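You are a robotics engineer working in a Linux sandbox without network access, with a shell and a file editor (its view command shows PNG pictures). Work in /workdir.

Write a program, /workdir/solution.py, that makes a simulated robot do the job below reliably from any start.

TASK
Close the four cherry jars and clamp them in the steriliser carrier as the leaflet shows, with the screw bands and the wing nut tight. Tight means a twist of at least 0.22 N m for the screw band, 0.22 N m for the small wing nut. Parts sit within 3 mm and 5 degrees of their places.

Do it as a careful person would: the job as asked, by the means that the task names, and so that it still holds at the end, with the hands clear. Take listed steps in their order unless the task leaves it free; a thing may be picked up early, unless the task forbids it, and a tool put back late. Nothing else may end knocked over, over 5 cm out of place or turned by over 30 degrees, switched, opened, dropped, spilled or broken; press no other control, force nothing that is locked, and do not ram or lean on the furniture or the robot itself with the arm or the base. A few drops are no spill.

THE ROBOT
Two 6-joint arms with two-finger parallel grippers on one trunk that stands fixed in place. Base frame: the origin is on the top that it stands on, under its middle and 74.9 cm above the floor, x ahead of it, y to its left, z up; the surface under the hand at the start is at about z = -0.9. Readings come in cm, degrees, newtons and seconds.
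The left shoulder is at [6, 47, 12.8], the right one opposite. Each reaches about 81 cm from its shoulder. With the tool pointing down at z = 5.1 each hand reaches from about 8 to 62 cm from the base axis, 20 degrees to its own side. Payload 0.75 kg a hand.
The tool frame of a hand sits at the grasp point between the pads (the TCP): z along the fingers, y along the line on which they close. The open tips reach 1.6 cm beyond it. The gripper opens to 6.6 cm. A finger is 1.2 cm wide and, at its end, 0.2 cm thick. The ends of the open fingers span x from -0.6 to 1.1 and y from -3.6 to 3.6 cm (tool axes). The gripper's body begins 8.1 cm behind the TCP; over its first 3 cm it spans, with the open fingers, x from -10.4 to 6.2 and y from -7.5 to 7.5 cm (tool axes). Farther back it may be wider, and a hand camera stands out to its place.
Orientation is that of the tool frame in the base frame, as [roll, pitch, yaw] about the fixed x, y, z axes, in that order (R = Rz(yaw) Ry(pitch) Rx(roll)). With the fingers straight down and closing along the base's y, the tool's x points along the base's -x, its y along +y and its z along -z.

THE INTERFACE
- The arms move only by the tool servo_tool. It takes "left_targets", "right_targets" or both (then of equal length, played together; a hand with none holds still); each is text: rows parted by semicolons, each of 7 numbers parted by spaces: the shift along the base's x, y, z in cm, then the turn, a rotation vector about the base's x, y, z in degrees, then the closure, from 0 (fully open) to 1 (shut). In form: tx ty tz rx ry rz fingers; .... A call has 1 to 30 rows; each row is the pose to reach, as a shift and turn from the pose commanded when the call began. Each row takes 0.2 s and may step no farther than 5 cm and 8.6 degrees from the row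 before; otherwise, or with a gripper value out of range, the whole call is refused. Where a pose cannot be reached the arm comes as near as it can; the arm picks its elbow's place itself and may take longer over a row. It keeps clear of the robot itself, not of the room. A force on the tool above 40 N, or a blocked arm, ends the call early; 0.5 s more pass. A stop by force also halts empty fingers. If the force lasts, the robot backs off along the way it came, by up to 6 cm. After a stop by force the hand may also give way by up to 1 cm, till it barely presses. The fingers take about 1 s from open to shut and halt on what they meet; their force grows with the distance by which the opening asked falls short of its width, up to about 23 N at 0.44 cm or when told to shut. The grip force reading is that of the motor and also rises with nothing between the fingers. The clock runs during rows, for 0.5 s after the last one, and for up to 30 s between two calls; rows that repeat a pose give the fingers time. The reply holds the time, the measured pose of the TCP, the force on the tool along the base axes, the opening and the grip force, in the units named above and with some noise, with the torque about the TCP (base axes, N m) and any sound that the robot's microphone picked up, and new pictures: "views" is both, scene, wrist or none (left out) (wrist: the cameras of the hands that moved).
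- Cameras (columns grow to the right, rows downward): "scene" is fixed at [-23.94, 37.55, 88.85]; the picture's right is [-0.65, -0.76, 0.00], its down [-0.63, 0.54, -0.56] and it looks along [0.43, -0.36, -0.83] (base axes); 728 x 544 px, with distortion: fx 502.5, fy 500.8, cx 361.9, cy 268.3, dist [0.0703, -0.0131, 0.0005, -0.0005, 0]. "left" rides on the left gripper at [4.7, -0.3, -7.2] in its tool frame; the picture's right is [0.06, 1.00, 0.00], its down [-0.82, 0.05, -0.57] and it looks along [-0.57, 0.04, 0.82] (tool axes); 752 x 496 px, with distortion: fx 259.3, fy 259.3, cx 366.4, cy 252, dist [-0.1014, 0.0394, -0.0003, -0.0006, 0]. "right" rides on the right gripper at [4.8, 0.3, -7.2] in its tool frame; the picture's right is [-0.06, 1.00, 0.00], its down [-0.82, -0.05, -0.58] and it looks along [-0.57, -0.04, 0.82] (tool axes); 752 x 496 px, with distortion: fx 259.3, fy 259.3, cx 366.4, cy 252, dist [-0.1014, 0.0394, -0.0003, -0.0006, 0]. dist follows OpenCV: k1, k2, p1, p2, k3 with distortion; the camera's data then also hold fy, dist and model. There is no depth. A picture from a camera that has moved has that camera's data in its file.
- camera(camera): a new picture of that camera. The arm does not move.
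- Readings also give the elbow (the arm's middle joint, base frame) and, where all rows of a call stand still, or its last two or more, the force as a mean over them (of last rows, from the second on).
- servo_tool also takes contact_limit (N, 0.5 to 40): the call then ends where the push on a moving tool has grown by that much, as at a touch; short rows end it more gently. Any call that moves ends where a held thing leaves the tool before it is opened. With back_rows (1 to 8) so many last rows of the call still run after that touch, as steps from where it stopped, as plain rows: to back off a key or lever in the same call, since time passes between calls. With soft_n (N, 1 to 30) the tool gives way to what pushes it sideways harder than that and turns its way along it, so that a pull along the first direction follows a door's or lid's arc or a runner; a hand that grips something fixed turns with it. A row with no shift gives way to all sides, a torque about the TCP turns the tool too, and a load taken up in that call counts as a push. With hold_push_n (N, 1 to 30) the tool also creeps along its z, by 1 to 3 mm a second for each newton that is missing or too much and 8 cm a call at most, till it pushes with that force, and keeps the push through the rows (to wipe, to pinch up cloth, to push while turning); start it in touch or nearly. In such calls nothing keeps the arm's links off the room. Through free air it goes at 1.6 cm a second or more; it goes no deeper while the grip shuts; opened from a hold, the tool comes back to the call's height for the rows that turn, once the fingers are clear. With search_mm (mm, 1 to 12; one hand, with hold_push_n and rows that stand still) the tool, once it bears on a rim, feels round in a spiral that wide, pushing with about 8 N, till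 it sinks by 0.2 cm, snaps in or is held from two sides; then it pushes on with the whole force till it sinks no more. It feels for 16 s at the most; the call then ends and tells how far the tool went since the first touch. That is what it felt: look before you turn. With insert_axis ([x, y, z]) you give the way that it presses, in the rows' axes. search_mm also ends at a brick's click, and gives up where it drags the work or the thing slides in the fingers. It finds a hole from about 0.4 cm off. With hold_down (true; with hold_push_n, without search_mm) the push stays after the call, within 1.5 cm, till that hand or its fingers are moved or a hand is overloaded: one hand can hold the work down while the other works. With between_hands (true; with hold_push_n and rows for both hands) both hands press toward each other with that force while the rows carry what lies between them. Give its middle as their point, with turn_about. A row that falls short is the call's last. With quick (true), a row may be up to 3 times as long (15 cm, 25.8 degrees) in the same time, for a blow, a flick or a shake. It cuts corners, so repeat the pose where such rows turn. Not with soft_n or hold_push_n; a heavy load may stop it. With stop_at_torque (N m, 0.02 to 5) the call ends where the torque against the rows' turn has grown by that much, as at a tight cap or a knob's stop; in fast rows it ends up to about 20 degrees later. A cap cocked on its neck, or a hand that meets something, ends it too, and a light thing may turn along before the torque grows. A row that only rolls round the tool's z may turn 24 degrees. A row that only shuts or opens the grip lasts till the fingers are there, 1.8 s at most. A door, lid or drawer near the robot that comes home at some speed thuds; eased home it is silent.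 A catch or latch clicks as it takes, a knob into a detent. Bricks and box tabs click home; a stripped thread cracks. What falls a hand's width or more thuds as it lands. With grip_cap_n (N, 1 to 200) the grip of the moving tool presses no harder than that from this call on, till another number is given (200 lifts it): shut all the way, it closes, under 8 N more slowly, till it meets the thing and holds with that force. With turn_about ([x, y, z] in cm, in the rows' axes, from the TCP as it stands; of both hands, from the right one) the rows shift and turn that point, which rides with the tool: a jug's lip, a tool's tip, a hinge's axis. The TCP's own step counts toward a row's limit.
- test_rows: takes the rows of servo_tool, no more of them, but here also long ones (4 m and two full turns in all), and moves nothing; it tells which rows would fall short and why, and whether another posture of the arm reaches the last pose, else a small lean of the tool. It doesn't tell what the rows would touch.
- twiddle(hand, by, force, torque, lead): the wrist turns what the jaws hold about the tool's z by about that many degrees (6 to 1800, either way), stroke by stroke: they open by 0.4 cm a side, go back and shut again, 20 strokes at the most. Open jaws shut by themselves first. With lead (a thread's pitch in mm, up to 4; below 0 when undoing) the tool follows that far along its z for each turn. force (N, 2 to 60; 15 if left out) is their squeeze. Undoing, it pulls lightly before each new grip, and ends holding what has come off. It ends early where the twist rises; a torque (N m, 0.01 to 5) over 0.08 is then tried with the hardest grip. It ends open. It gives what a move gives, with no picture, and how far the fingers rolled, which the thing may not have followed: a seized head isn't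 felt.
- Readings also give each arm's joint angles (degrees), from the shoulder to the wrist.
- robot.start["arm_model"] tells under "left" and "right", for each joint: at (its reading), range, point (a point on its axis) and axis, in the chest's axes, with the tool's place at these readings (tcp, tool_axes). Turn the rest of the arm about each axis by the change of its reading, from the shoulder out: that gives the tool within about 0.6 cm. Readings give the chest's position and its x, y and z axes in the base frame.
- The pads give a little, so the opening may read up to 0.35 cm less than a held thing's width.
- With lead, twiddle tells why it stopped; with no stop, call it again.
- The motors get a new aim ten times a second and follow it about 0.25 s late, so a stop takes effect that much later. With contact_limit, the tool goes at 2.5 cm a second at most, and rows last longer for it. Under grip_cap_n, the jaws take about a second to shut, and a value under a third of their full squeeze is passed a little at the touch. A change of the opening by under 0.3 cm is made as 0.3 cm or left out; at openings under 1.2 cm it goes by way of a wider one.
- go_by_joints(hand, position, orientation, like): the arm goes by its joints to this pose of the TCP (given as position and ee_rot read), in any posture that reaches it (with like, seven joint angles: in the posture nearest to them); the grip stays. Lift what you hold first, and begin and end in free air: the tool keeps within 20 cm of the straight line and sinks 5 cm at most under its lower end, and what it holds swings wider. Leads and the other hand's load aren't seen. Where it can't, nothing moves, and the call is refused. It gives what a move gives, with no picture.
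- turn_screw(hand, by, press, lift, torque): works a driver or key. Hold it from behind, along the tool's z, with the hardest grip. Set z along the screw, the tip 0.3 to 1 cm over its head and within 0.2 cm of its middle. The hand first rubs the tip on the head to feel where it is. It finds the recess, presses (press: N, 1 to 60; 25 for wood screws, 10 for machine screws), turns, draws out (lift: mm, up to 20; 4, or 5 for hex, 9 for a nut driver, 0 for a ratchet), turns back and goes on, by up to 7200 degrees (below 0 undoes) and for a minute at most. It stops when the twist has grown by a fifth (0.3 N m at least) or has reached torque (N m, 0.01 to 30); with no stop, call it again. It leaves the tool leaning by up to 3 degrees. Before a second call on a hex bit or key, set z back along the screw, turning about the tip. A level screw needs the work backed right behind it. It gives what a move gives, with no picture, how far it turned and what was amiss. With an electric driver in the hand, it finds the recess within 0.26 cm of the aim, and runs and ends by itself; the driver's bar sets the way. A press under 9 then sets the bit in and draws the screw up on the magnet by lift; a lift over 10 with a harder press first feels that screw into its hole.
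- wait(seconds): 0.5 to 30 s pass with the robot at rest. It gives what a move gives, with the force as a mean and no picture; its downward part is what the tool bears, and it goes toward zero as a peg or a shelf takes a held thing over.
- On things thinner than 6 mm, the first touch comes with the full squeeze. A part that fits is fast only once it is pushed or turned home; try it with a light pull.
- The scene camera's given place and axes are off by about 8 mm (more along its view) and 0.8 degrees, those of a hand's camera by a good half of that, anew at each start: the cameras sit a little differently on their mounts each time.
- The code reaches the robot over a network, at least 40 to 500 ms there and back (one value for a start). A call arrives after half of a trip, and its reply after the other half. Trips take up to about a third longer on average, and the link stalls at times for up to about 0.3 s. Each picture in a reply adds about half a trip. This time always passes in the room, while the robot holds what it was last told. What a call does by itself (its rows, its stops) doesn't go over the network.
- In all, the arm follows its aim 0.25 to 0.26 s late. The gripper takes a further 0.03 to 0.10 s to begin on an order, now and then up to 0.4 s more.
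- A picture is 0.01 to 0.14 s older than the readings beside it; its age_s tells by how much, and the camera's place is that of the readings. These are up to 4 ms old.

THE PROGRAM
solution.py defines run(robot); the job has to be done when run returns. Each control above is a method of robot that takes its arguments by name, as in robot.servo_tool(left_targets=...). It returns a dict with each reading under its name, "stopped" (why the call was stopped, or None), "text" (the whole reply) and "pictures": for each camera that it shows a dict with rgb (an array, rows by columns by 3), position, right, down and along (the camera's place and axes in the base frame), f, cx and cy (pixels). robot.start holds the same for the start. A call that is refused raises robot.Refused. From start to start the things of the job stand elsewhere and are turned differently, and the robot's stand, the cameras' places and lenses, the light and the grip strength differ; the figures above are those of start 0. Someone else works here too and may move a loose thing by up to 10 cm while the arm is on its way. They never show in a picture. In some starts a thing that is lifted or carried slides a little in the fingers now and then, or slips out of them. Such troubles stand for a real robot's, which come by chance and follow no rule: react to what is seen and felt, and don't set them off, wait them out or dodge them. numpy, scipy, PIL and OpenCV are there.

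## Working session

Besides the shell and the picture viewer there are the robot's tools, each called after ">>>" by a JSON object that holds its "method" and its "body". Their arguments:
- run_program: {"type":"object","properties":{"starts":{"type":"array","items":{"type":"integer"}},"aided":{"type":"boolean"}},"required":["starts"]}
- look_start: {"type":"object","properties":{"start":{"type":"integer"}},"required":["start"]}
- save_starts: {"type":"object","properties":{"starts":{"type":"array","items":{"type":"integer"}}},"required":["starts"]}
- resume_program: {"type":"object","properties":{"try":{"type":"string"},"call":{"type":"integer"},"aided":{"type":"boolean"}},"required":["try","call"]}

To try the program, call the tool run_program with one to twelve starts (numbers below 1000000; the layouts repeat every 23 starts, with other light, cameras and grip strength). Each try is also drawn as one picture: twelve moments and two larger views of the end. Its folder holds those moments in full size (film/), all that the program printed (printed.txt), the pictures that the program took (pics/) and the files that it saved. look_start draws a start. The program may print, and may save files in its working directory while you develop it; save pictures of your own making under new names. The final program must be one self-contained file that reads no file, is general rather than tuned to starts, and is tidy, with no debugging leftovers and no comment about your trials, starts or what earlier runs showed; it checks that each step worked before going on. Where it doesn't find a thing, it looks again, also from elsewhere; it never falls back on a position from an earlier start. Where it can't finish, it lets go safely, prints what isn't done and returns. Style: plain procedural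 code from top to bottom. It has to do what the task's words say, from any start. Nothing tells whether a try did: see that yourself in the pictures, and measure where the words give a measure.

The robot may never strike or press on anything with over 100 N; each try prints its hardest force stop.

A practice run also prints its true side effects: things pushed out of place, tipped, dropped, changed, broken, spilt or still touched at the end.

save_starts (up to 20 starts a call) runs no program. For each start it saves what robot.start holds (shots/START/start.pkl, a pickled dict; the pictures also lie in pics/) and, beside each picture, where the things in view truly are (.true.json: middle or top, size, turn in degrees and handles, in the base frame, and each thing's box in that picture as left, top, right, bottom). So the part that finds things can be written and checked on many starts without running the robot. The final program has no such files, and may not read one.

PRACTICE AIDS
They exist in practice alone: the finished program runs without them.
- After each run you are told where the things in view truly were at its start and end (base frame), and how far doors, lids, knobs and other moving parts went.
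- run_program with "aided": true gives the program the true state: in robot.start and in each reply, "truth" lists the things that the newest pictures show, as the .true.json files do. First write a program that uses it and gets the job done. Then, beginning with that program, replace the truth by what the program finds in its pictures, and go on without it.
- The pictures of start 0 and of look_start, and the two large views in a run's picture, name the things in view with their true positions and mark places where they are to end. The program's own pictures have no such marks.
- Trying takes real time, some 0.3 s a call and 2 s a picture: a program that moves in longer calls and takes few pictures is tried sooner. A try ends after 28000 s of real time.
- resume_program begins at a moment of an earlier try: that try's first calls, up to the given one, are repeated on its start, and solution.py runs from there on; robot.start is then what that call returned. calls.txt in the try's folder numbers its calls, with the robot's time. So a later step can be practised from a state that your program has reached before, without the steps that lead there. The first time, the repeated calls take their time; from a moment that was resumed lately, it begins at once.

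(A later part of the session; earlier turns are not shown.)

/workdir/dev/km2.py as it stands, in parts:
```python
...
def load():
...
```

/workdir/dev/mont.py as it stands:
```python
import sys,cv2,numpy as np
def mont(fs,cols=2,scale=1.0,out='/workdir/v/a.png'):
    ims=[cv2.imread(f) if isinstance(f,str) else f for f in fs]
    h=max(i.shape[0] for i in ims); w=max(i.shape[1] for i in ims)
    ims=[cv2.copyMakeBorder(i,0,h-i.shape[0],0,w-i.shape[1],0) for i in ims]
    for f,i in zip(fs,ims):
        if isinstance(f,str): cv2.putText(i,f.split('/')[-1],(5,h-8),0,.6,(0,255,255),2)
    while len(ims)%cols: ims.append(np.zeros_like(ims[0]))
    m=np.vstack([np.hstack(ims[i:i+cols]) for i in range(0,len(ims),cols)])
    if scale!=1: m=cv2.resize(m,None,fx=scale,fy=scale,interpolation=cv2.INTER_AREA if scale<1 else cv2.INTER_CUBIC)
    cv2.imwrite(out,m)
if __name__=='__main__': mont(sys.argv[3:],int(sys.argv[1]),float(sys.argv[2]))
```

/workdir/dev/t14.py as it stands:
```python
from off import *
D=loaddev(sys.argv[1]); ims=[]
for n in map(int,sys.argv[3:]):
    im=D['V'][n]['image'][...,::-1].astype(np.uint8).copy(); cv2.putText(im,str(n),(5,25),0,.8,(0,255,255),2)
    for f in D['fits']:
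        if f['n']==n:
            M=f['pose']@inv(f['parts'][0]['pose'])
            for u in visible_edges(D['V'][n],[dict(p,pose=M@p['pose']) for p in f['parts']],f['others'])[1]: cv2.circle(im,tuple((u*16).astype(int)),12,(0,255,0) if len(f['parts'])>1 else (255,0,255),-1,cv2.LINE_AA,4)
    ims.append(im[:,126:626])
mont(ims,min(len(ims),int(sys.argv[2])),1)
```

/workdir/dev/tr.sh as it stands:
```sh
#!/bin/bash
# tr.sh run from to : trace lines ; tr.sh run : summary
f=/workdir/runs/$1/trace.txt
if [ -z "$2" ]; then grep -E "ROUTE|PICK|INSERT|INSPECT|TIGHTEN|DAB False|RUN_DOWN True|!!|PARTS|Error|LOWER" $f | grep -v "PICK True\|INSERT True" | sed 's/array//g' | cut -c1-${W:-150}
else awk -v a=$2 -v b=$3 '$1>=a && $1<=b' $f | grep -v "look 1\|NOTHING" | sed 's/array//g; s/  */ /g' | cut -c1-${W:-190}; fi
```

View /workdir/v/a.png

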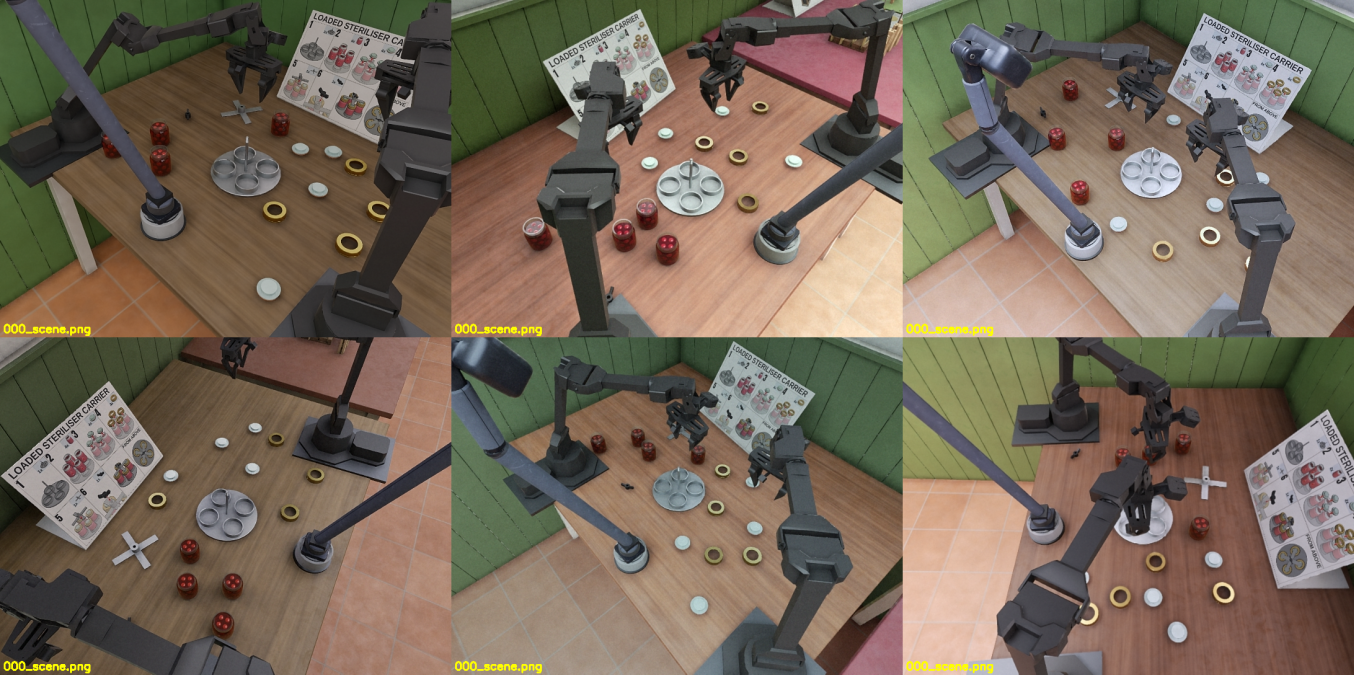

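```bash
cd /workdir/dev && export OMP_NUM_THREADS=1 && grep -E "fit .*nut" ../runs/029_start11/trace.txt | sed 's/  */ /g' | cut -c1-125;  python3 t14.py 029_start11 3 740 798 855; cd ..; awk '$1>=118 && $1<=262' runs/029_start21/trace.txt | grep -E "ROUTE|fit pick|PICK|pick>travel" | sed 's/  */ /g' | cut -c1-160
```

```text
740 t1042 fit pick>close_in nut [16.55 40.97 -0.49] yaw 84 d [ 0.15 -0.03 0.02 0. 0. 4.23] share 0.37 TRUE [17.5, 39.0] -0.3 
769 t1101 fit pick>close_in nut [16.54 40.96 -0.5 ] yaw 83 d [ 0.14 -0.04 0.02 0. 0. 2.75] share 0.29 TRUE [17.5, 39.0] -0.3 
798 t1163 fit pick>close_in nut [17.57 39.12 -0.54] yaw 125 d [-0.03 0.12 -0.02 0. -0. -5.01] share 0.89 TRUE [17.5, 39.0] -0
800 t1165 fit pick>close_in nut [17.57 39.13 -0.53] yaw 124 d [-0. 0.01 0.01 0. 0. -0.89] share 0.79 TRUE [17.5, 39.0] -0.3 y
122 t236 ROUTE jar [18.4 18.6] merit 1.50 cpu 0.8 right to [32.94 -8.33] lean 32 [0.2 0.5 0.42 0.1 0.13 0.25]
124 t246 . r pick>travel 19 [18.74 17.89 18.7 ] tl [ 8.3 30.2] q5 5.3 F [-2.4, -13.4, -3.0] Tz 0.08 w 6.6 0.1 
125 t246 fit pick>close_in jar [19.03 20.08 -0.99] yaw 75 d [ 0.23 -0.32 -0.02 0. -0. -0. ] share 0.28 TRUE [17.7, 18.8] -0.8 yaw -151.0 tilt 0
127 t248 PICK False
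151 t284 ROUTE jar [18.2 18.8] merit 1.36 cpu 0.8 left to [32.94 -8.33] lean 16 [0.2 0.64 0.36 0.1 0.12 0.27]
152 t297 . l pick>travel 11 [18.63 18.68 18.71] tl [-4.2 15.5] q5 5.1 F [-2.0, 4.4, -2.1] Tz 0.04 w 6.6 0.1 
153 t298 fit pick>close_in jar [18.25 18.99 -0.95] yaw -75 d [-0.15 0.59 0.02 -0. 0. 0.01] share 0.87 TRUE [17.7, 18.8] -0.8 yaw -151.0 tilt 0
155 t300 fit pick>close_in jar [18.3 18.9 -0.93] yaw -75 d [ 0.05 -0.09 0.03 -0. 0. -0. ] share 0.31 TRUE [17.7, 18.8] -0.8 yaw -151.0 tilt 0
157 t302 PICK False
182 t342 ROUTE jar [18.6 18.8] merit 1.19 cpu 0.8 right to [32.94 -8.33] lean 40 [0.2 0.5 0.42 0.1 0.13 0.25]
183 t356 . r pick>travel 18 [18.89 18.24 18.46] tl [ 9.4 34.9] q5 5.8 F [-1.3, -11.9, -1.7] Tz -0.01 w 6.6 0.0 
184 t357 fit pick>close_in jar [18.97 20.72 -1.01] yaw 75 d [ 0.17 -0.28 -0.04 0.01 -0. -0. ] share 0.33 TRUE [17.7, 18.8] -0.8 yaw -151.0 tilt 0
186 t359 PICK False
210 t394 ROUTE jar [18.4 18.6] merit 1.12 cpu 0.8 left to [32.94 -8.33] lean 16 [0.2 0.64 0.36 0.1 0.12 0.27]
211 t406 . l pick>travel 8 [18.71 18.6 19.39] tl [ 4.5 -15.7] q5 10.1 F [0.6, -0.3, 3.1] Tz -0.05 w 6.6 0.0 
212 t407 fit pick>close_in jar [18.33 18.73 -1.02] yaw -75 d [-0.07 0.33 -0.05 0. 0. 0. ] share 0.79 TRUE [17.7, 18.8] -0.8 yaw -151.0 tilt 0
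214 t410 fit pick>close_in jar [18.34 18.75 -0.93] yaw -75 d [0. 0.02 0.1 0.03 0.03 0.03] share 0.76 TRUE [17.7, 18.8] -0.8 yaw -151.0 tilt 0
216 t412 fit pick>close_in jar [18.34 18.73 -0.88] yaw -75 d [ 0. -0.02 0.04 0.07 -0. -0.08] share 0.80 TRUE [17.7, 18.8] -0.8 yaw -151.0 tilt 0
219 t416 PICK True
```

View /workdir/v/a.png

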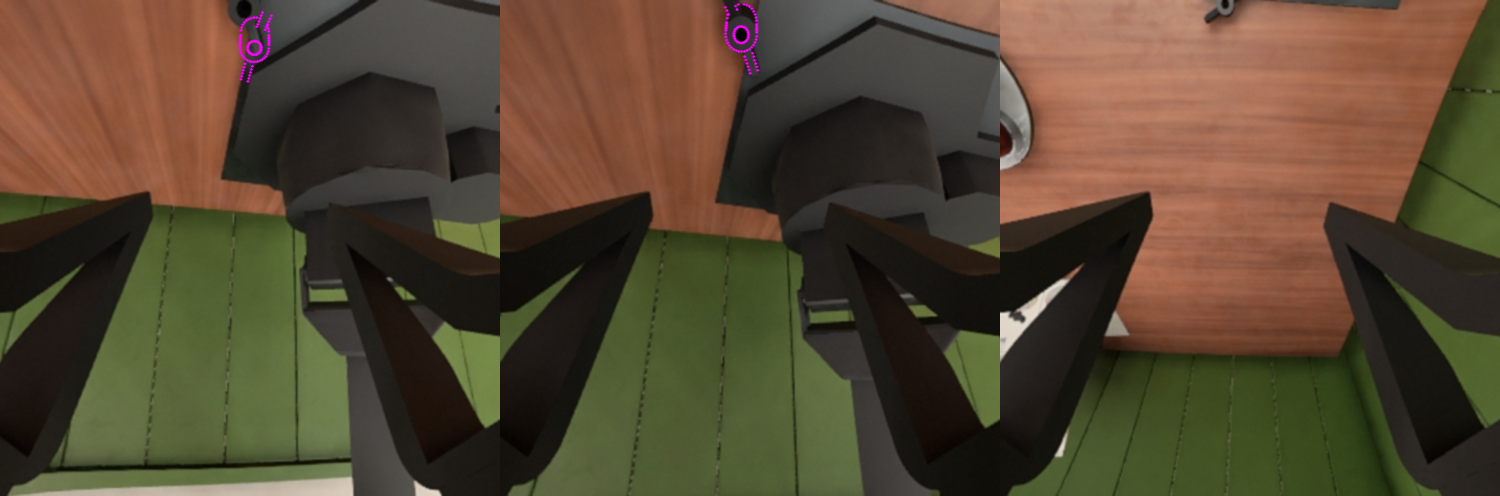

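```bash
cd /workdir/dev && export OMP_NUM_THREADS=1 && python3 t14.py 029_start21 3 125 155 221; cd ..; awk '$1>=220 && $1<=262' runs/029_start21/trace.txt | grep -v "look 1" | sed 's/  */ /g; s/insert>//; s/ w 5.*//; s/q5 [^ ]* //' | cut -c1-135 | grep -v find_assembly | head -60
```

```text
220 t420 . l travel 14 [32.89 -8.37 10.38] tl [ -1. -16.] F [0.3, -0.4, 0.2] Tz 0.03
221 t421 fit in_hand jar [32.94 -8.37 3.5 ] yaw -94 d [0.02 0.07 0.02 0.1 0.35 0.88] share 0.71 TRUE [32.5, -8.2] 3.7 yaw -170.0 tilt 1
221 t421 fit in_hand jar [32.91 -8.45 3.29] yaw -93 d [-0.01 -0.01 0.21 -1.57 0.81 1.64] share 0.49 TRUE [32.5, -8.2] 3.7 yaw -170.0 ti
221 t421 fit in_hand jar [33.05 -8.64 2.92] yaw -94 d [ 0.13 -0.2 0.24 -1.05 0.25 0.39] share 0.50 TRUE [32.5, -8.2] 3.7 yaw -170.0 til
222 t422 . l dab>settle 3 [32.84 -8.43 8.73] tl [ -1.4 -15.8] F [1.5, -3.6, 5.6] Tz 0.1
223 t424 . l dab>settle 3 [32.81 -8.39 8.77] tl [ -1.2 -15.4] F [2.2, -6.4, -2.8] Tz 0.12
224 t425 . l dab>settle 2 [32.81 -8.39 8.79] tl [ -1.1 -15.7] F [7.8, -18.4, -0.5] Tz 0.2
225 t426 . l dab>settle 2 [33.1 -7.89 9.17] tl [ -1.4 -14.8] F [-1.3, 2.7, -3.5] Tz 0.11
226 t427 . l dab>settle 2 [33.24 -8.23 9.24] tl [ -1. -15.8] F [2.0, -4.9, -2.1] Tz -0.03
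227 t428 . l dab>settle 2 [33.11 -8.36 9.26] tl [ -0.8 -15.9] F [5.9, -8.3, -2.1] Tz -0.08
228 t429 . l dab>settle 2 [32.87 -8.31 8.92] tl [ -1.2 -15.7] F [5.0, -8.4, -1.7] Tz 0.07
229 t431 . l dab 7 [32.69 -8.7 8.32] tl [ -0.9 -16.5] F [4.2, -7.1, 6.6] Tz 0.08
230 t432 . l dab 3 [32.59 -8.34 8.68] tl [ -1. -15.1] F [-4.3, 4.1, -3.2] Tz 0.16
231 t434 . l dab 7 [32.68 -8.6 8.54] tl [ -0.6 -16.1] F [4.7, -12.5, 2.5] Tz 0.19
232 t435 . l dab 2 [32.67 -8.27 8.76] tl [ -0.5 -14.9] F [-4.0, 3.0, -2.7] Tz 0.15
233 t437 . l dab 7 [32.58 -8.6 8.32] tl [ -0.4 -16. ] F [2.4, -8.2, 5.3] Tz 0.22
233 t437 DAB True
234 t439 . l lower 6 [32.67 -8.92 8.3 ] tl [ -0.2 -16.8] F [3.1, -4.8, 7.5] Tz -0.02
235 t441 . l lower 4 [32.76 -8.62 8.22] tl [ -0.5 -16.4] F [-1.4, 2.1, 5.9] Tz 0.29
236 t443 . l lower 6 [32.78 -8.84 8.24] tl [ -0.4 -17. ] F [3.6, -6.0, 9.1] Tz -0.03
237 t444 . l lower 4 [32.84 -8.66 8.18] tl [ -0.5 -17. ] F [1.4, -1.2, 4.7] Tz 0.07
237 t444 LOWER 1.45
238 t446 . l rise 3 [32.56 -8.44 8.86] tl [ -0.9 -16.2] F [1.0, -2.0, -4.9] Tz -0.01
239 t446 fit in_hand jar [32.98 -8.05 1.7 ] yaw -98 d [ 0.34 0.4 -0.28 1.27 -1.63 -3.8 ] share 0.52 TRUE [32.2, -8.3] 1.8 yaw -171.0 ti
239 t446 fit in_hand jar [32.99 -8.12 1.46] yaw -98 d [ 0.35 0.33 -0.12 0.17 -1.7 -4.17] share 0.56 TRUE [32.2, -8.3] 1.8 yaw -171.0 ti
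239 t446 fit in_hand jar [32.91 -8.27 0.87] yaw -94 d [ 0.28 0.18 -0.32 0.19 -0.24 -0.54] share 0.48 TRUE [32.2, -8.3] 1.8 yaw -171.0 t
240 t448 . l dab>settle 2 [32.78 -8.73 10.45] tl [ -2.2 -16.2] F [-6.0, 11.5, -3.4] Tz -0.07
241 t449 . l dab>settle 2 [32.72 -8.7 9.78] tl [ -2.7 -16.3] F [-0.1, 0.2, -1.4] Tz 0.05
242 t450 . l dab>settle 2 [32.75 -8.51 9.7 ] tl [ -2.5 -15.7] F [-2.5, 5.2, -3.8] Tz -0.02
243 t452 . l dab 9 [32.77 -8.65 8.37] tl [ -2.4 -16.3] F [5.7, -8.9, -1.9] Tz 0.03
243 t452 DAB True
244 t454 . l lower 6 [32.82 -8.81 8.22] tl [ -2.2 -17. ] F [2.3, -3.8, 7.8] Tz 0.12
245 t456 . l lower 6 [32.87 -9.24 8.25] tl [ -1.9 -18.2] F [1.1, -4.4, 9.3] Tz 0.06
246 t458 . l lower 4 [32.87 -9.23 8.25] tl [ -1.8 -18.3] F [1.9, -2.8, 9.0] Tz 0.05
246 t458 LOWER 1.00
247 t459 . l rise 4 [32.96 -9.21 9.71] tl [ -1.7 -18. ] F [-4.0, 7.4, -3.3] Tz -0.03
248 t460 fit in_hand jar [32.98 -9.54 2.82] yaw -98 d [-0.31 -0.44 0.52 -0.84 0.27 0.41] share 0.43 TRUE [32.5, -9.1] 2.7 yaw -172.0 ti
248 t460 fit in_hand jar [33.36 -9.01 1.8 ] yaw -99 d [ 0.06 0.09 -0.1 -0.17 -0.24 -0.58] share 0.52 TRUE [32.5, -9.1] 2.7 yaw -172.0 t
248 t460 fit in_hand jar [33.25 -9.18 1.7 ] yaw -98 d [-0.04 -0.07 0.2 -0.77 0.3 0.49] share 0.47 TRUE [32.5, -9.1] 2.7 yaw -172.0 tilt
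249 t461 . l dab>settle 2 [32.82 -8.75 10.2 ] tl [ -3.2 -15.7] F [-5.6, 10.7, -4.2] Tz -0.04
250 t464 . l dab 10 [32.81 -8.76 8.43] tl [ -3. -15.9] F [7.4, -12.8, -1.3] Tz 0.03
250 t464 DAB True
251 t466 . l lower 6 [32.8 -8.83 8.18] tl [ -3. -16.4] F [4.1, -7.3, 2.6] Tz 0.06
252 t467 . l lower 4 [32.75 -8.87 8.21] tl [ -2.9 -16.8] F [3.5, -6.4, 6.5] Tz 0.01
253 t469 . l lower 4 [32.73 -8.89 8.22] tl [ -2.9 -16.9] F [1.4, -1.2, 7.3] Tz 0.04
253 t469 LOWER 0.45
253 t469 INSERT True
254 t470 . l let_go 1 [32.73 -8.91 8.21] tl [ -3. -17.] F [-2.4, 3.1, -0.2] Tz -0.01
255 t472 . l let_go 2 [32.78 -8.97 8.22] tl [ -2.9 -17.2] F [2.4, -3.9, 0.8] Tz 0.04 w 6.58 0.1 
256 t473 . l rise 4 [32.79 -9.08 11.73] tl [ -2.8 -17.7] F [-5.2, 8.1, -1.8] Tz -0.05 w 6.58 0.0 
257 t474 fit inspect jar [33.08 -8.03 -0.11] yaw -94 d [0.1 0.28 0.04 0.66 0.56 0.08] share 0.40 TRUE [33.7, -6.9] -1.1 yaw 175.0 tilt 
258 t476 . l inspect>rise 4 [32.81 -9.12 13.51] tl [ -1.9 -19.5] F [3.1, -3.9, -1.3] Tz 0.08 w 6.58 0.1 
259 t476 fit inspect jar [32.88 -8.35 -0.33] yaw -94 d [ 0.02 -0.03 -0.09 -0.21 0.47 0. ] share 0.29 TRUE [33.7, -6.9] -1.1 yaw 175.0 t
260 t478 . l inspect>rise 3 [32.75 -9.11 15.77] tl [ -0.8 -21.5] F [6.6, -13.0, 2.4] Tz 0.07 w 6.58 0.0 
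261 t479 fit inspect jar [32.75 -8.52 -0.46] yaw -94 d [-0.09 -0.21 -0.16 0.13 0.51 -0.01] share 0.31 TRUE [33.7, -6.9] -1.1 yaw 175.0 
261 t479 INSPECT jar None
262 t483 . l make_room>park>travel 15 [27.68 41.82 29.74] tl [ 1.2 -0.4] F [2.6, -0.3, 2.4] Tz 0.04 w 6.58 0.1 
```

View /workdir/v/a.png

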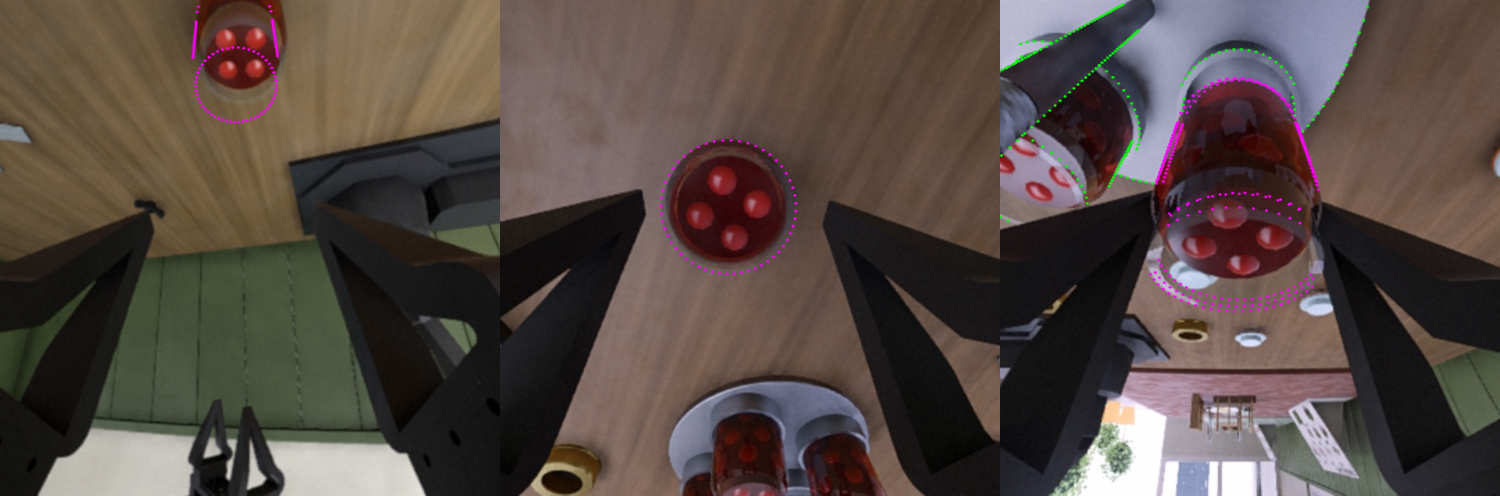

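```bash
cd /workdir/dev && export OMP_NUM_THREADS=1 && cat > t25.py <<'EOF'
from off import *
D=pickle.load(open('/workdir/runs/%s/dev.pkl'%sys.argv[1],'rb')); L={l[0]:l for l in D['log']}; last=None
for n,v in D['views'].items():
    t={k:[t for t in v['truth'] if k in t['name']] for k in ('cross','nut','carrier')}
    if n>int(sys.argv[2]) and all(t.values()):
        z0=t['carrier'][0]['foot_top_z'][0]; print(n,L[n][2][-22:-5],*['%s z%.1f y%d t%d'%(k[:2],x[0]['foot_top_z'][0]-z0,x[0]['yaw'],x[0]['tilt']) for k,x in t.items()])
EOF
python3 t25.py 029_start19 930; cd ..; awk '$1>=1010 && $1<=1058' runs/029_start19/trace.txt | grep -E "tighten|run_down|TIGHT|RUN" | sed 's/  */ /g; s/screw_home>//; s/ t[0-9]* . l//; s/tl .* q5/q5/; s/run_down>turn_by/rd/' | cut -c1-110
```

```text
938 crew_home>inspect cr z9.3 y-40 t0 nu z11.7 y-121 t0 ca z0.0 y-84 t0
956 crew_home>inspect cr z9.3 y-40 t0 nu z11.7 y59 t0 ca z0.0 y-84 t0
974 crew_home>inspect cr z9.3 y-40 t0 nu z11.6 y-119 t0 ca z0.0 y-84 t0
989 crew_home>inspect cr z9.3 y-40 t0 nu z11.6 y133 t0 ca z0.0 y-84 t0
1008 crew_home>inspect cr z9.3 y-40 t0 nu z11.6 y111 t0 ca z0.0 y-84 t0
1029 crew_home>inspect cr z9.3 y-40 t0 nu z11.5 y-22 t0 ca z0.0 y-84 t0
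1058 crew_home>inspect cr z8.6 y-69 t0 nu z11.5 y-52 t0 ca z0.0 y-84 t0
1060 crew_home>inspect cr z8.6 y-69 t0 nu z11.5 y-52 t0 ca z0.0 y-84 t0
1062 crew_home>inspect cr z8.6 y-69 t0 nu z11.5 y-52 t0 ca z0.0 y-84 t0
1012 t1516 . r run_down 1 [32.02 -0.72 13.38] q5 -29.0 F [-2.7, -3.4, 8.3] Tz 0.01 w 1.58 29.1 
1013 t1517 . r rd 4 [32.17 -0.75 13.34] q5 -3.6 F [-4.2, -6.3, 6.0] Tz 0.12 w 1.58 29.4 
1014 t1518 . r rd 4 [32.28 -0.84 13.32] q5 21.9 F [-0.4, -3.3, 9.8] Tz 0.13 w 1.58 29.1 
1015 t1520 . r rd 4 [32.37 -0.98 13.33] q5 47.5 F [-2.2, -7.6, 6.9] Tz 0.13 w 1.58 28.9 
1016 t1521 . r rd 4 [32.38 -1.14 13.3 ] q5 72.9 F [0.4, -3.7, 12.8] Tz 0.12 w 1.58 29.1 
1017 t1523 . r rd 4 [32.32 -1.27 13.28] q5 98.9 F [-1.5, -7.3, 12.7] Tz 0.18 w 1.58 28.8 
1018 t1524 . r rd 1 [32.31 -1.28 13.28] q5 101.0 F [-3.6, -7.4, 9.4] Tz 0.18 w 1.58 28.7 
1019 t1525 . r rd 1 [32.31 -1.29 13.28] q5 102.7 F [-5.4, -11.0, 7.6] Tz 0.16 w 1.58 29.1 
1020 t1526 . r rd 1 [32.3 -1.3 13.27] q5 104.8 F [-0.1, -3.3, 13.3] Tz 0.19 w 1.58 28.7 
1020 t1526 RUN_DOWN True
1033 t1545 . r tighten 1 [31.76 -0.91 13.06] q5 -75.0 F [4.8, 6.8, 9.4] Tz -0.03 w 2.18 29.2 
1034 t1546 . r tighten 1 [31.75 -0.9 13.04] q5 -73.4 F [3.3, 3.9, 8.6] Tz 0.23 w 2.18 28.8 
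1035 t1547 . r tighten 1 [31.76 -0.88 13.04] q5 -70.5 F [-0.7, -2.4, 3.7] Tz 0.19 w 2.18 28.7 
1036 t1548 . r tighten 1 [31.76 -0.87 13.04] q5 -68.2 F [-0.8, -2.9, 3.7] Tz 0.2 w 2.18 28.9 
1037 t1548 . r tighten 1 [31.78 -0.87 13.03] q5 -65.9 F [-0.4, -3.3, 4.1] Tz 0.17 w 2.18 29.3 
1038 t1549 . r tighten 1 [31.77 -0.85 12.99] q5 -63.4 F [5.2, 7.3, 9.1] Tz 0.26 w 2.18 29.1 
1039 t1550 . r tighten 1 [31.79 -0.85 12.98] q5 -60.6 F [3.8, 4.0, 7.2] Tz 0.26 w 2.18 29.3 
1040 t1551 . r tighten 1 [31.81 -0.85 12.98] q5 -58.3 F [3.0, 3.3, 6.5] Tz 0.24 w 2.18 28.7 
1041 t1552 . r tighten 1 [31.82 -0.85 12.98] q5 -55.8 F [5.6, 4.2, 6.1] Tz 0.19 w 2.18 28.6 
1042 t1553 . r tighten 1 [31.85 -0.83 13. ] q5 -53.1 F [0.1, -1.7, 3.7] Tz 0.22 w 2.18 29.1 
1043 t1554 . r tighten 1 [31.86 -0.83 12.99] q5 -50.9 F [7.6, 8.8, 10.9] Tz 0.25 w 2.18 29.3 
1044 t1555 . r tighten 1 [31.87 -0.82 12.99] q5 -48.3 F [2.3, 3.1, 5.0] Tz 0.22 w 2.18 29.6 
1045 t1556 . r tighten 1 [31.88 -0.82 12.99] q5 -45.8 F [1.3, -1.1, 3.3] Tz 0.26 w 2.18 29.2 
1046 t1556 . r tighten 1 [31.88 -0.81 12.99] q5 -43.3 F [4.0, 2.3, 4.8] Tz 0.24 w 2.18 29.2 
1047 t1557 . r tighten 1 [31.9 -0.81 12.99] q5 -40.8 F [3.3, 2.2, 3.8] Tz 0.27 w 2.18 28.9 
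1048 t1558 . r tighten 1 [31.88 -0.8 12.98] q5 -38.2 F [3.6, 1.8, 4.3] Tz 0.23 w 2.18 29.4 
1049 t1559 . r tighten 1 [31.89 -0.8 12.98] q5 -35.8 F [2.9, 1.8, 5.0] Tz 0.27 w 2.18 29.0 
1050 t1560 . r tighten 1 [31.9 -0.8 12.98] q5 -33.2 F [4.0, 4.0, 5.6] Tz 0.25 w 2.18 29.1 
1051 t1561 . r tighten 1 [31.91 -0.79 12.97] q5 -30.9 F [4.0, 4.1, 6.4] Tz 0.21 w 2.18 28.3 
1052 t1562 . r tighten 1 [31.96 -0.8 12.53] q5 -27.9 F [4.9, 5.7, 3.8] Tz 0.14 w 2.18 29.2 
1052 t1562 TIGHTEN 0.18
```

```bash
cd /workdir; W=150 dev/tr.sh 029_start19 1027 1032 | sed 's/screw_home>//'; cat > dev/t26.py <<'EOF'
import re,glob,sys,numpy as np
for d in sorted(glob.glob('/workdir/runs/%s_*'%sys.argv[1])):
    k=None; R={'nut':[],'band':[]}; zi=None
    for l in open(d+'/trace.txt'):
        if ' ROUTE ' in l: k=l.split()[3]
        m=re.search(r'INSPECT \w+ \(array\(\[([^\]]*)',l)
        if m: zi=float(m[1].split(',')[2])
        m=re.search(r'screw_home>shut 2 \[([^\]]*)\].* w (\S+)',l)
        if m: R[k].append((float(m[1].split()[2])-1.6,zi,float(m[2])))
    o=''
    for k,r in R.items():
        if r: r=np.array(r); o+=' %s n%d tipmin %.2f seenmin %.2f rel %.2f..%.2f w %.2f..%.2f'%(k,len(r),r[:,0].min(),r[:,1].min(),(r[:,0]-r[:,1]).min(),(r[:,0]-r[:,1]).max(),r[:,2].min(),r[:,2].max())
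    print(d[-7:],o)
EOF
python3 dev/t26.py 029;  grep -B14 "TIGHTEN 0.54" runs/029_start15/trace.txt | grep -o "q5 [^ ]*\|Tz [^ ]*" | tr '\n' ' '
```

```text
1027 t1538 . r screw_home 24 [32.22 -0.99 13.35] tl [ 0.9 -0.5] q5 -74.9 F [5.0, 9.3, 1.5] Tz -0.1 w 6.58 0.0 
1028 t1539 . r settle 2 [31.9 -1.06 13.25] tl [-0.1 -0.6] q5 -74.9 F [4.0, 6.0, 0.5] Tz -0.06 w 6.58 0.1 
1029 t1540 fit inspect>find_assembly carrier [32.01 -1.09 -0.41] yaw 5 d [ 0.05 0.04 0.05 0.11 -0.05 -0.09] share 0.61 TRUE [32.2, -1.1] -0
1029 t1540 fit inspect nut [32. -0.99 11.02] yaw 158 d [-0.02 -0.04 -0.05 0.37 0.1 0.18] share 0.84 TRUE [32.2, -1.1] 11.3 yaw -22.0 tilt 0
1029 t1540 fit inspect nut [32. -1. 11.03] yaw 170 d [-0.02 -0.04 -0.04 0.22 0.08 2.04] share 0.77 TRUE [32.2, -1.1] 11.3 yaw -22.0 tilt 0
1029 t1540 fit inspect nut [32. -0.99 11.03] yaw 175 d [-0.02 -0.04 -0.04 0.34 0.19 -2.27] share 0.80 TRUE [32.2, -1.1] 11.3 yaw -22.0 tilt
1029 t1540 fit inspect nut [32.01 -1. 11.03] yaw -168 d [-0.01 -0.04 -0.04 0.32 -0.04 4.25] share 0.72 TRUE [32.2, -1.1] 11.3 yaw -22.0 til
1029 t1540 fit inspect nut [32. -0.99 11.02] yaw -165 d [-0.02 -0.04 -0.05 0.2 0.21 -2.57] share 0.71 TRUE [32.2, -1.1] 11.3 yaw -22.0 tilt
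1029 t1540 fit inspect nut [32. -0.99 11.03] yaw -150 d [-0.02 -0.04 -0.04 0.36 0.13 2.77] share 0.70 TRUE [32.2, -1.1] 11.3 yaw -22.0 tilt
1029 t1540 fit inspect nut [32. -0.99 11.02] yaw -144 d [-0.02 -0.04 -0.05 0.24 0.2 -1.06] share 0.74 TRUE [32.2, -1.1] 11.3 yaw -22.0 tilt
1029 t1540 fit inspect nut [31.99 -0.99 11.02] yaw -133 d [-0.03 -0.04 -0.06 0.16 0.16 -0.37] share 0.66 TRUE [32.2, -1.1] 11.3 yaw -22.0 t
1029 t1540 fit inspect nut [31.99 -0.99 11.02] yaw -125 d [-0.02 -0.04 -0.05 0.1 0.15 -2.55] share 0.70 TRUE [32.2, -1.1] 11.3 yaw -22.0 ti
1029 t1540 fit inspect nut [31.99 -0.99 11.02] yaw -111 d [-0.02 -0.04 -0.05 0.2 0.26 1.53] share 0.69 TRUE [32.2, -1.1] 11.3 yaw -22.0 til
1029 t1540 fit inspect nut [32. -1. 11.03] yaw -98 d [-0.02 -0.05 -0.05 0.07 0.21 4.54] share 0.71 TRUE [32.2, -1.1] 11.3 yaw -22.0 tilt 0
1029 t1540 fit inspect nut [32. -1. 11.03] yaw -95 d [-0.02 -0.05 -0.04 0.09 0.35 -2.71] share 0.66 TRUE [32.2, -1.1] 11.3 yaw -22.0 tilt 0
1029 t1540 fit inspect nut [32. -0.99 11.02] yaw -81 d [-0.02 -0.04 -0.05 0.16 0.16 1.11] share 0.72 TRUE [32.2, -1.1] 11.3 yaw -22.0 tilt 
1029 t1540 fit inspect nut [32. -1. 11.03] yaw -75 d [-0.02 -0.04 -0.04 0.16 0.18 -2.08] share 0.73 TRUE [32.2, -1.1] 11.3 yaw -22.0 tilt 0
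1029 t1540 fit inspect nut [32. -0.99 11.03] yaw -63 d [-0.02 -0.04 -0.05 0.24 0.19 -0.85] share 0.66 TRUE [32.2, -1.1] 11.3 yaw -22.0 tilt
1029 t1540 fit inspect nut [31.99 -0.99 11.02] yaw -50 d [-0.03 -0.04 -0.05 0.18 0.24 2.44] share 0.71 TRUE [32.2, -1.1] 11.3 yaw -22.0 til
1029 t1540 fit inspect nut [31.99 -0.99 11.02] yaw -45 d [-0.03 -0.04 -0.05 0.16 0.28 -2.61] share 0.70 TRUE [32.2, -1.1] 11.3 yaw -22.0 ti
1029 t1540 fit inspect nut [32. -1. 11.03] yaw -32 d [-0.02 -0.04 -0.05 0.19 0.11 0.57] share 0.69 TRUE [32.2, -1.1] 11.3 yaw -22.0 tilt 0
1029 t1540 INSPECT nut (([ 0.01, 0.11, 11.43]), ([-0.02, -0.04, -0.05, 0.38, 0.06, 0.18]))
1030 t1542 . r settle 2 [31.86 -0.84 13.17] tl [-0.1 -0. ] q5 -74.9 F [4.4, 6.9, 1.0] Tz -0.02 w 6.58 0.0 
1031 t1543 . r shut 1 [31.76 -0.88 13.14] tl [-0.3 -0.2] q5 -75.0 F [1.8, 2.9, 0.5] Tz -0.01 w 2.18 29.7 
1032 t1544 . r shut 2 [31.76 -0.88 13.14] tl [-0.3 -0.2] q5 -75.0 F [2.5, 3.5, -0.1] Tz 0.0 w 2.18 28.9 
_start1  nut n13 tipmin 11.70 seenmin 11.39 rel 0.06..0.47 w 1.57..1.60 band n25 tipmin 7.16 seenmin 6.88 rel 0.28..0.72 w 5.63..5.74
start11  band n26 tipmin 7.33 seenmin 6.86 rel 0.43..0.69 w 5.62..5.72
start14  nut n13 tipmin 11.68 seenmin 11.41 rel 0.22..0.41 w 1.59..1.59 band n24 tipmin 7.39 seenmin 6.86 rel 0.39..0.71 w 5.64..5.73
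start15  nut n13 tipmin 11.56 seenmin 11.44 rel 0.12..0.60 w 1.55..2.33 band n24 tipmin 7.35 seenmin 6.90 rel 0.32..0.77 w 5.62..5.74
start16  nut n13 tipmin 11.72 seenmin 11.44 rel 0.13..0.50 w 1.56..1.56 band n25 tipmin 7.35 seenmin 6.89 rel 0.32..0.70 w 5.61..5.71
start17  nut n14 tipmin 11.51 seenmin 11.40 rel 0.11..0.42 w 1.58..1.59 band n29 tipmin 7.43 seenmin 6.87 rel 0.41..0.83 w 5.63..5.73
start18  nut n13 tipmin 11.81 seenmin 11.42 rel 0.14..0.43 w 1.58..1.60 band n30 tipmin 7.23 seenmin 6.85 rel 0.36..0.72 w 5.62..5.72
start19  nut n13 tipmin 11.54 seenmin 11.43 rel 0.11..0.52 w 1.57..2.18 band n25 tipmin 7.27 seenmin 6.83 rel 0.42..0.73 w 5.63..5.72
start20  nut n13 tipmin 11.56 seenmin 11.39 rel 0.16..0.53 w 1.57..1.59 band n24 tipmin 7.46 seenmin 6.84 rel 0.36..0.72 w 5.63..5.73
start21 
start22  nut n13 tipmin 11.59 seenmin 11.35 rel 0.14..0.51 w 1.58..1.58 band n27 tipmin 7.34 seenmin 6.87 rel 0.40..0.70 w 5.62..5.72
_start9  nut n13 tipmin 11.65 seenmin 11.43 rel 0.20..0.45 w 1.56..1.58 band n24 tipmin 7.50 seenmin 6.94 rel 0.42..0.71 w 5.62..5.71
q5 -117.2 Tz 0.04 q5 -117.2 Tz 0.0 q5 -115.2 Tz 0.21 q5 -112.5 Tz 0.2 q5 -110.1 Tz 0.18 q5 -107.3 Tz 0.17 q5 -105.0 Tz 0.11 q5 -102.3 Tz 0.05 q5 -99.9 Tz 0.18 q5 -97.9 Tz 0.21 q5 -95.3 Tz 0.29 q5 -92.8 Tz 0.36 q5 -90.8 Tz 0.68 q5 -88.8 Tz 0.79 
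```

```bash
cd /workdir && wc -l src/*.py && cat src/p1_geometry.py
```

```text
  105 src/p1_geometry.py
  356 src/p2_vision.py
  231 src/p3_motion.py
  543 src/p4_task.py
 1235 total
"""Close four cherry jars and clamp them in the steriliser carrier. Units: cm, degrees, newtons."""
import cv2
import numpy as np
from numpy.linalg import inv, norm
from scipy.optimize import least_squares, linear_sum_assignment
from scipy.signal import correlate
from scipy.spatial.transform import Rotation

X, Y, Z = np.eye(3)
ZERO = np.zeros(3)

# The robot.
SIDE = {"left": 1, "right": -1}
SHOULDER = {"left": np.array([6, 47, 12.8]), "right": np.array([6, -47, 12.8])}
MAST = np.array([-1, 0, 0])
UPPER_ARM, FOREARM, HAND = 30.594, 30.0, 20.0
LINKS = ((Z, 0), (Y, UPPER_ARM), (Y, FOREARM), (Z, 0), (Y, HAND), (Z, 0))


# ---------------------------------------------------------------- frames and arm kinematics

def frame(position=ZERO, rotation=ZERO):
    """A 4 x 4 pose from a position and a rotation vector."""
    pose = np.eye(4)
    pose[:3, :3] = cv2.Rodrigues(np.radians(np.asarray(rotation, float)))[0]
    pose[:3, 3] = position
    return pose


def apply(pose, points):
    return np.asarray(points) @ pose[:3, :3].T + pose[:3, 3]


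def difference(pose, base):
    """The shift and turn, in the outer axes, that lead from base to pose."""
    turn = Rotation.from_matrix(pose[:3, :3] @ base[:3, :3].T).as_rotvec(degrees=True)
    return np.r_[pose[:3, 3] - base[:3, 3], turn]


def moved(pose, shift=ZERO, turn=ZERO):
    """The pose shifted, and turned about its own origin, in the outer axes."""
    result = frame(rotation=turn) @ pose
    result[:3, 3] = pose[:3, 3] + shift
    return result


def wrap(angle, period=360):
    return (angle + period / 2) % period - period / 2


def bearing(vector):
    return np.degrees(np.arctan2(vector[1], vector[0]))


def direction(angle):
    angle = np.radians(angle)
    return np.stack([np.cos(angle), np.sin(angle), 0 * angle], -1)


def forward(hand, joints):
    pose = frame(SHOULDER[hand])
    for (axis, length), angle in zip(LINKS, joints):
        pose = pose @ frame(rotation=axis * angle)
        pose[:3, 3] += length * pose[:3, 2]
    return pose


def inverse(hand, pose):
    """Joint angles for a tool pose, elbow up; beyond its reach the arm comes out stretched."""
    wrist = pose[:3, 3] - HAND * pose[:3, 2] - SHOULDER[hand]
    elbow = np.arccos(min((wrist @ wrist - UPPER_ARM ** 2 - FOREARM ** 2) / (2 * UPPER_ARM * FOREARM), 1))
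    shoulder = (np.arctan2(norm(wrist[:2]), wrist[2])
                - np.arctan2(FOREARM * np.sin(elbow), UPPER_ARM + FOREARM * np.cos(elbow)))
    swing = np.arctan2(wrist[1], wrist[0])
    rest = Rotation.from_euler("ZY", [swing, shoulder + elbow]).inv() * Rotation.from_matrix(pose[:3, :3])
    return np.degrees(np.r_[swing, shoulder, elbow, rest.as_euler("ZYZ")])


def tool_pose(position, heading, along=-Z):
    """A tool pose with the fingers along a direction and the camera looking toward a heading."""
    axis = np.cross(-Z, along)
    lean = np.degrees(np.arctan2(norm(axis), -along[2]))
    return frame(position, axis * lean / max(norm(axis), 1e-9)) @ frame(rotation=Z * heading) @ frame(rotation=Y * 180)


def true_tool(arm, joints):
    """Where the tool really is at these read joint angles."""
    return arm["base"] @ forward(arm["hand"], joints + arm["offsets"])


def joints_for(arm, pose):
    """The read joint angles at which the tool really is at this pose."""
    return inverse(arm["hand"], inv(arm["base"]) @ pose) - arm["offsets"]


def read_tool(reply, hand):
    return frame(reply[hand + "_position"],
                 Rotation.from_euler("xyz", reply[hand + "_ee_rot"], degrees=True).as_rotvec(degrees=True))


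def read_mount(reply, hand):
    """The hand camera's given pose in the tool frame."""
    picture = reply["pictures"][hand]
    axes = Rotation.from_matrix(np.array([picture["right"], picture["down"], picture["along"]]).T)
    return inv(read_tool(reply, hand)) @ frame(picture["position"], axes.as_rotvec(degrees=True))
```

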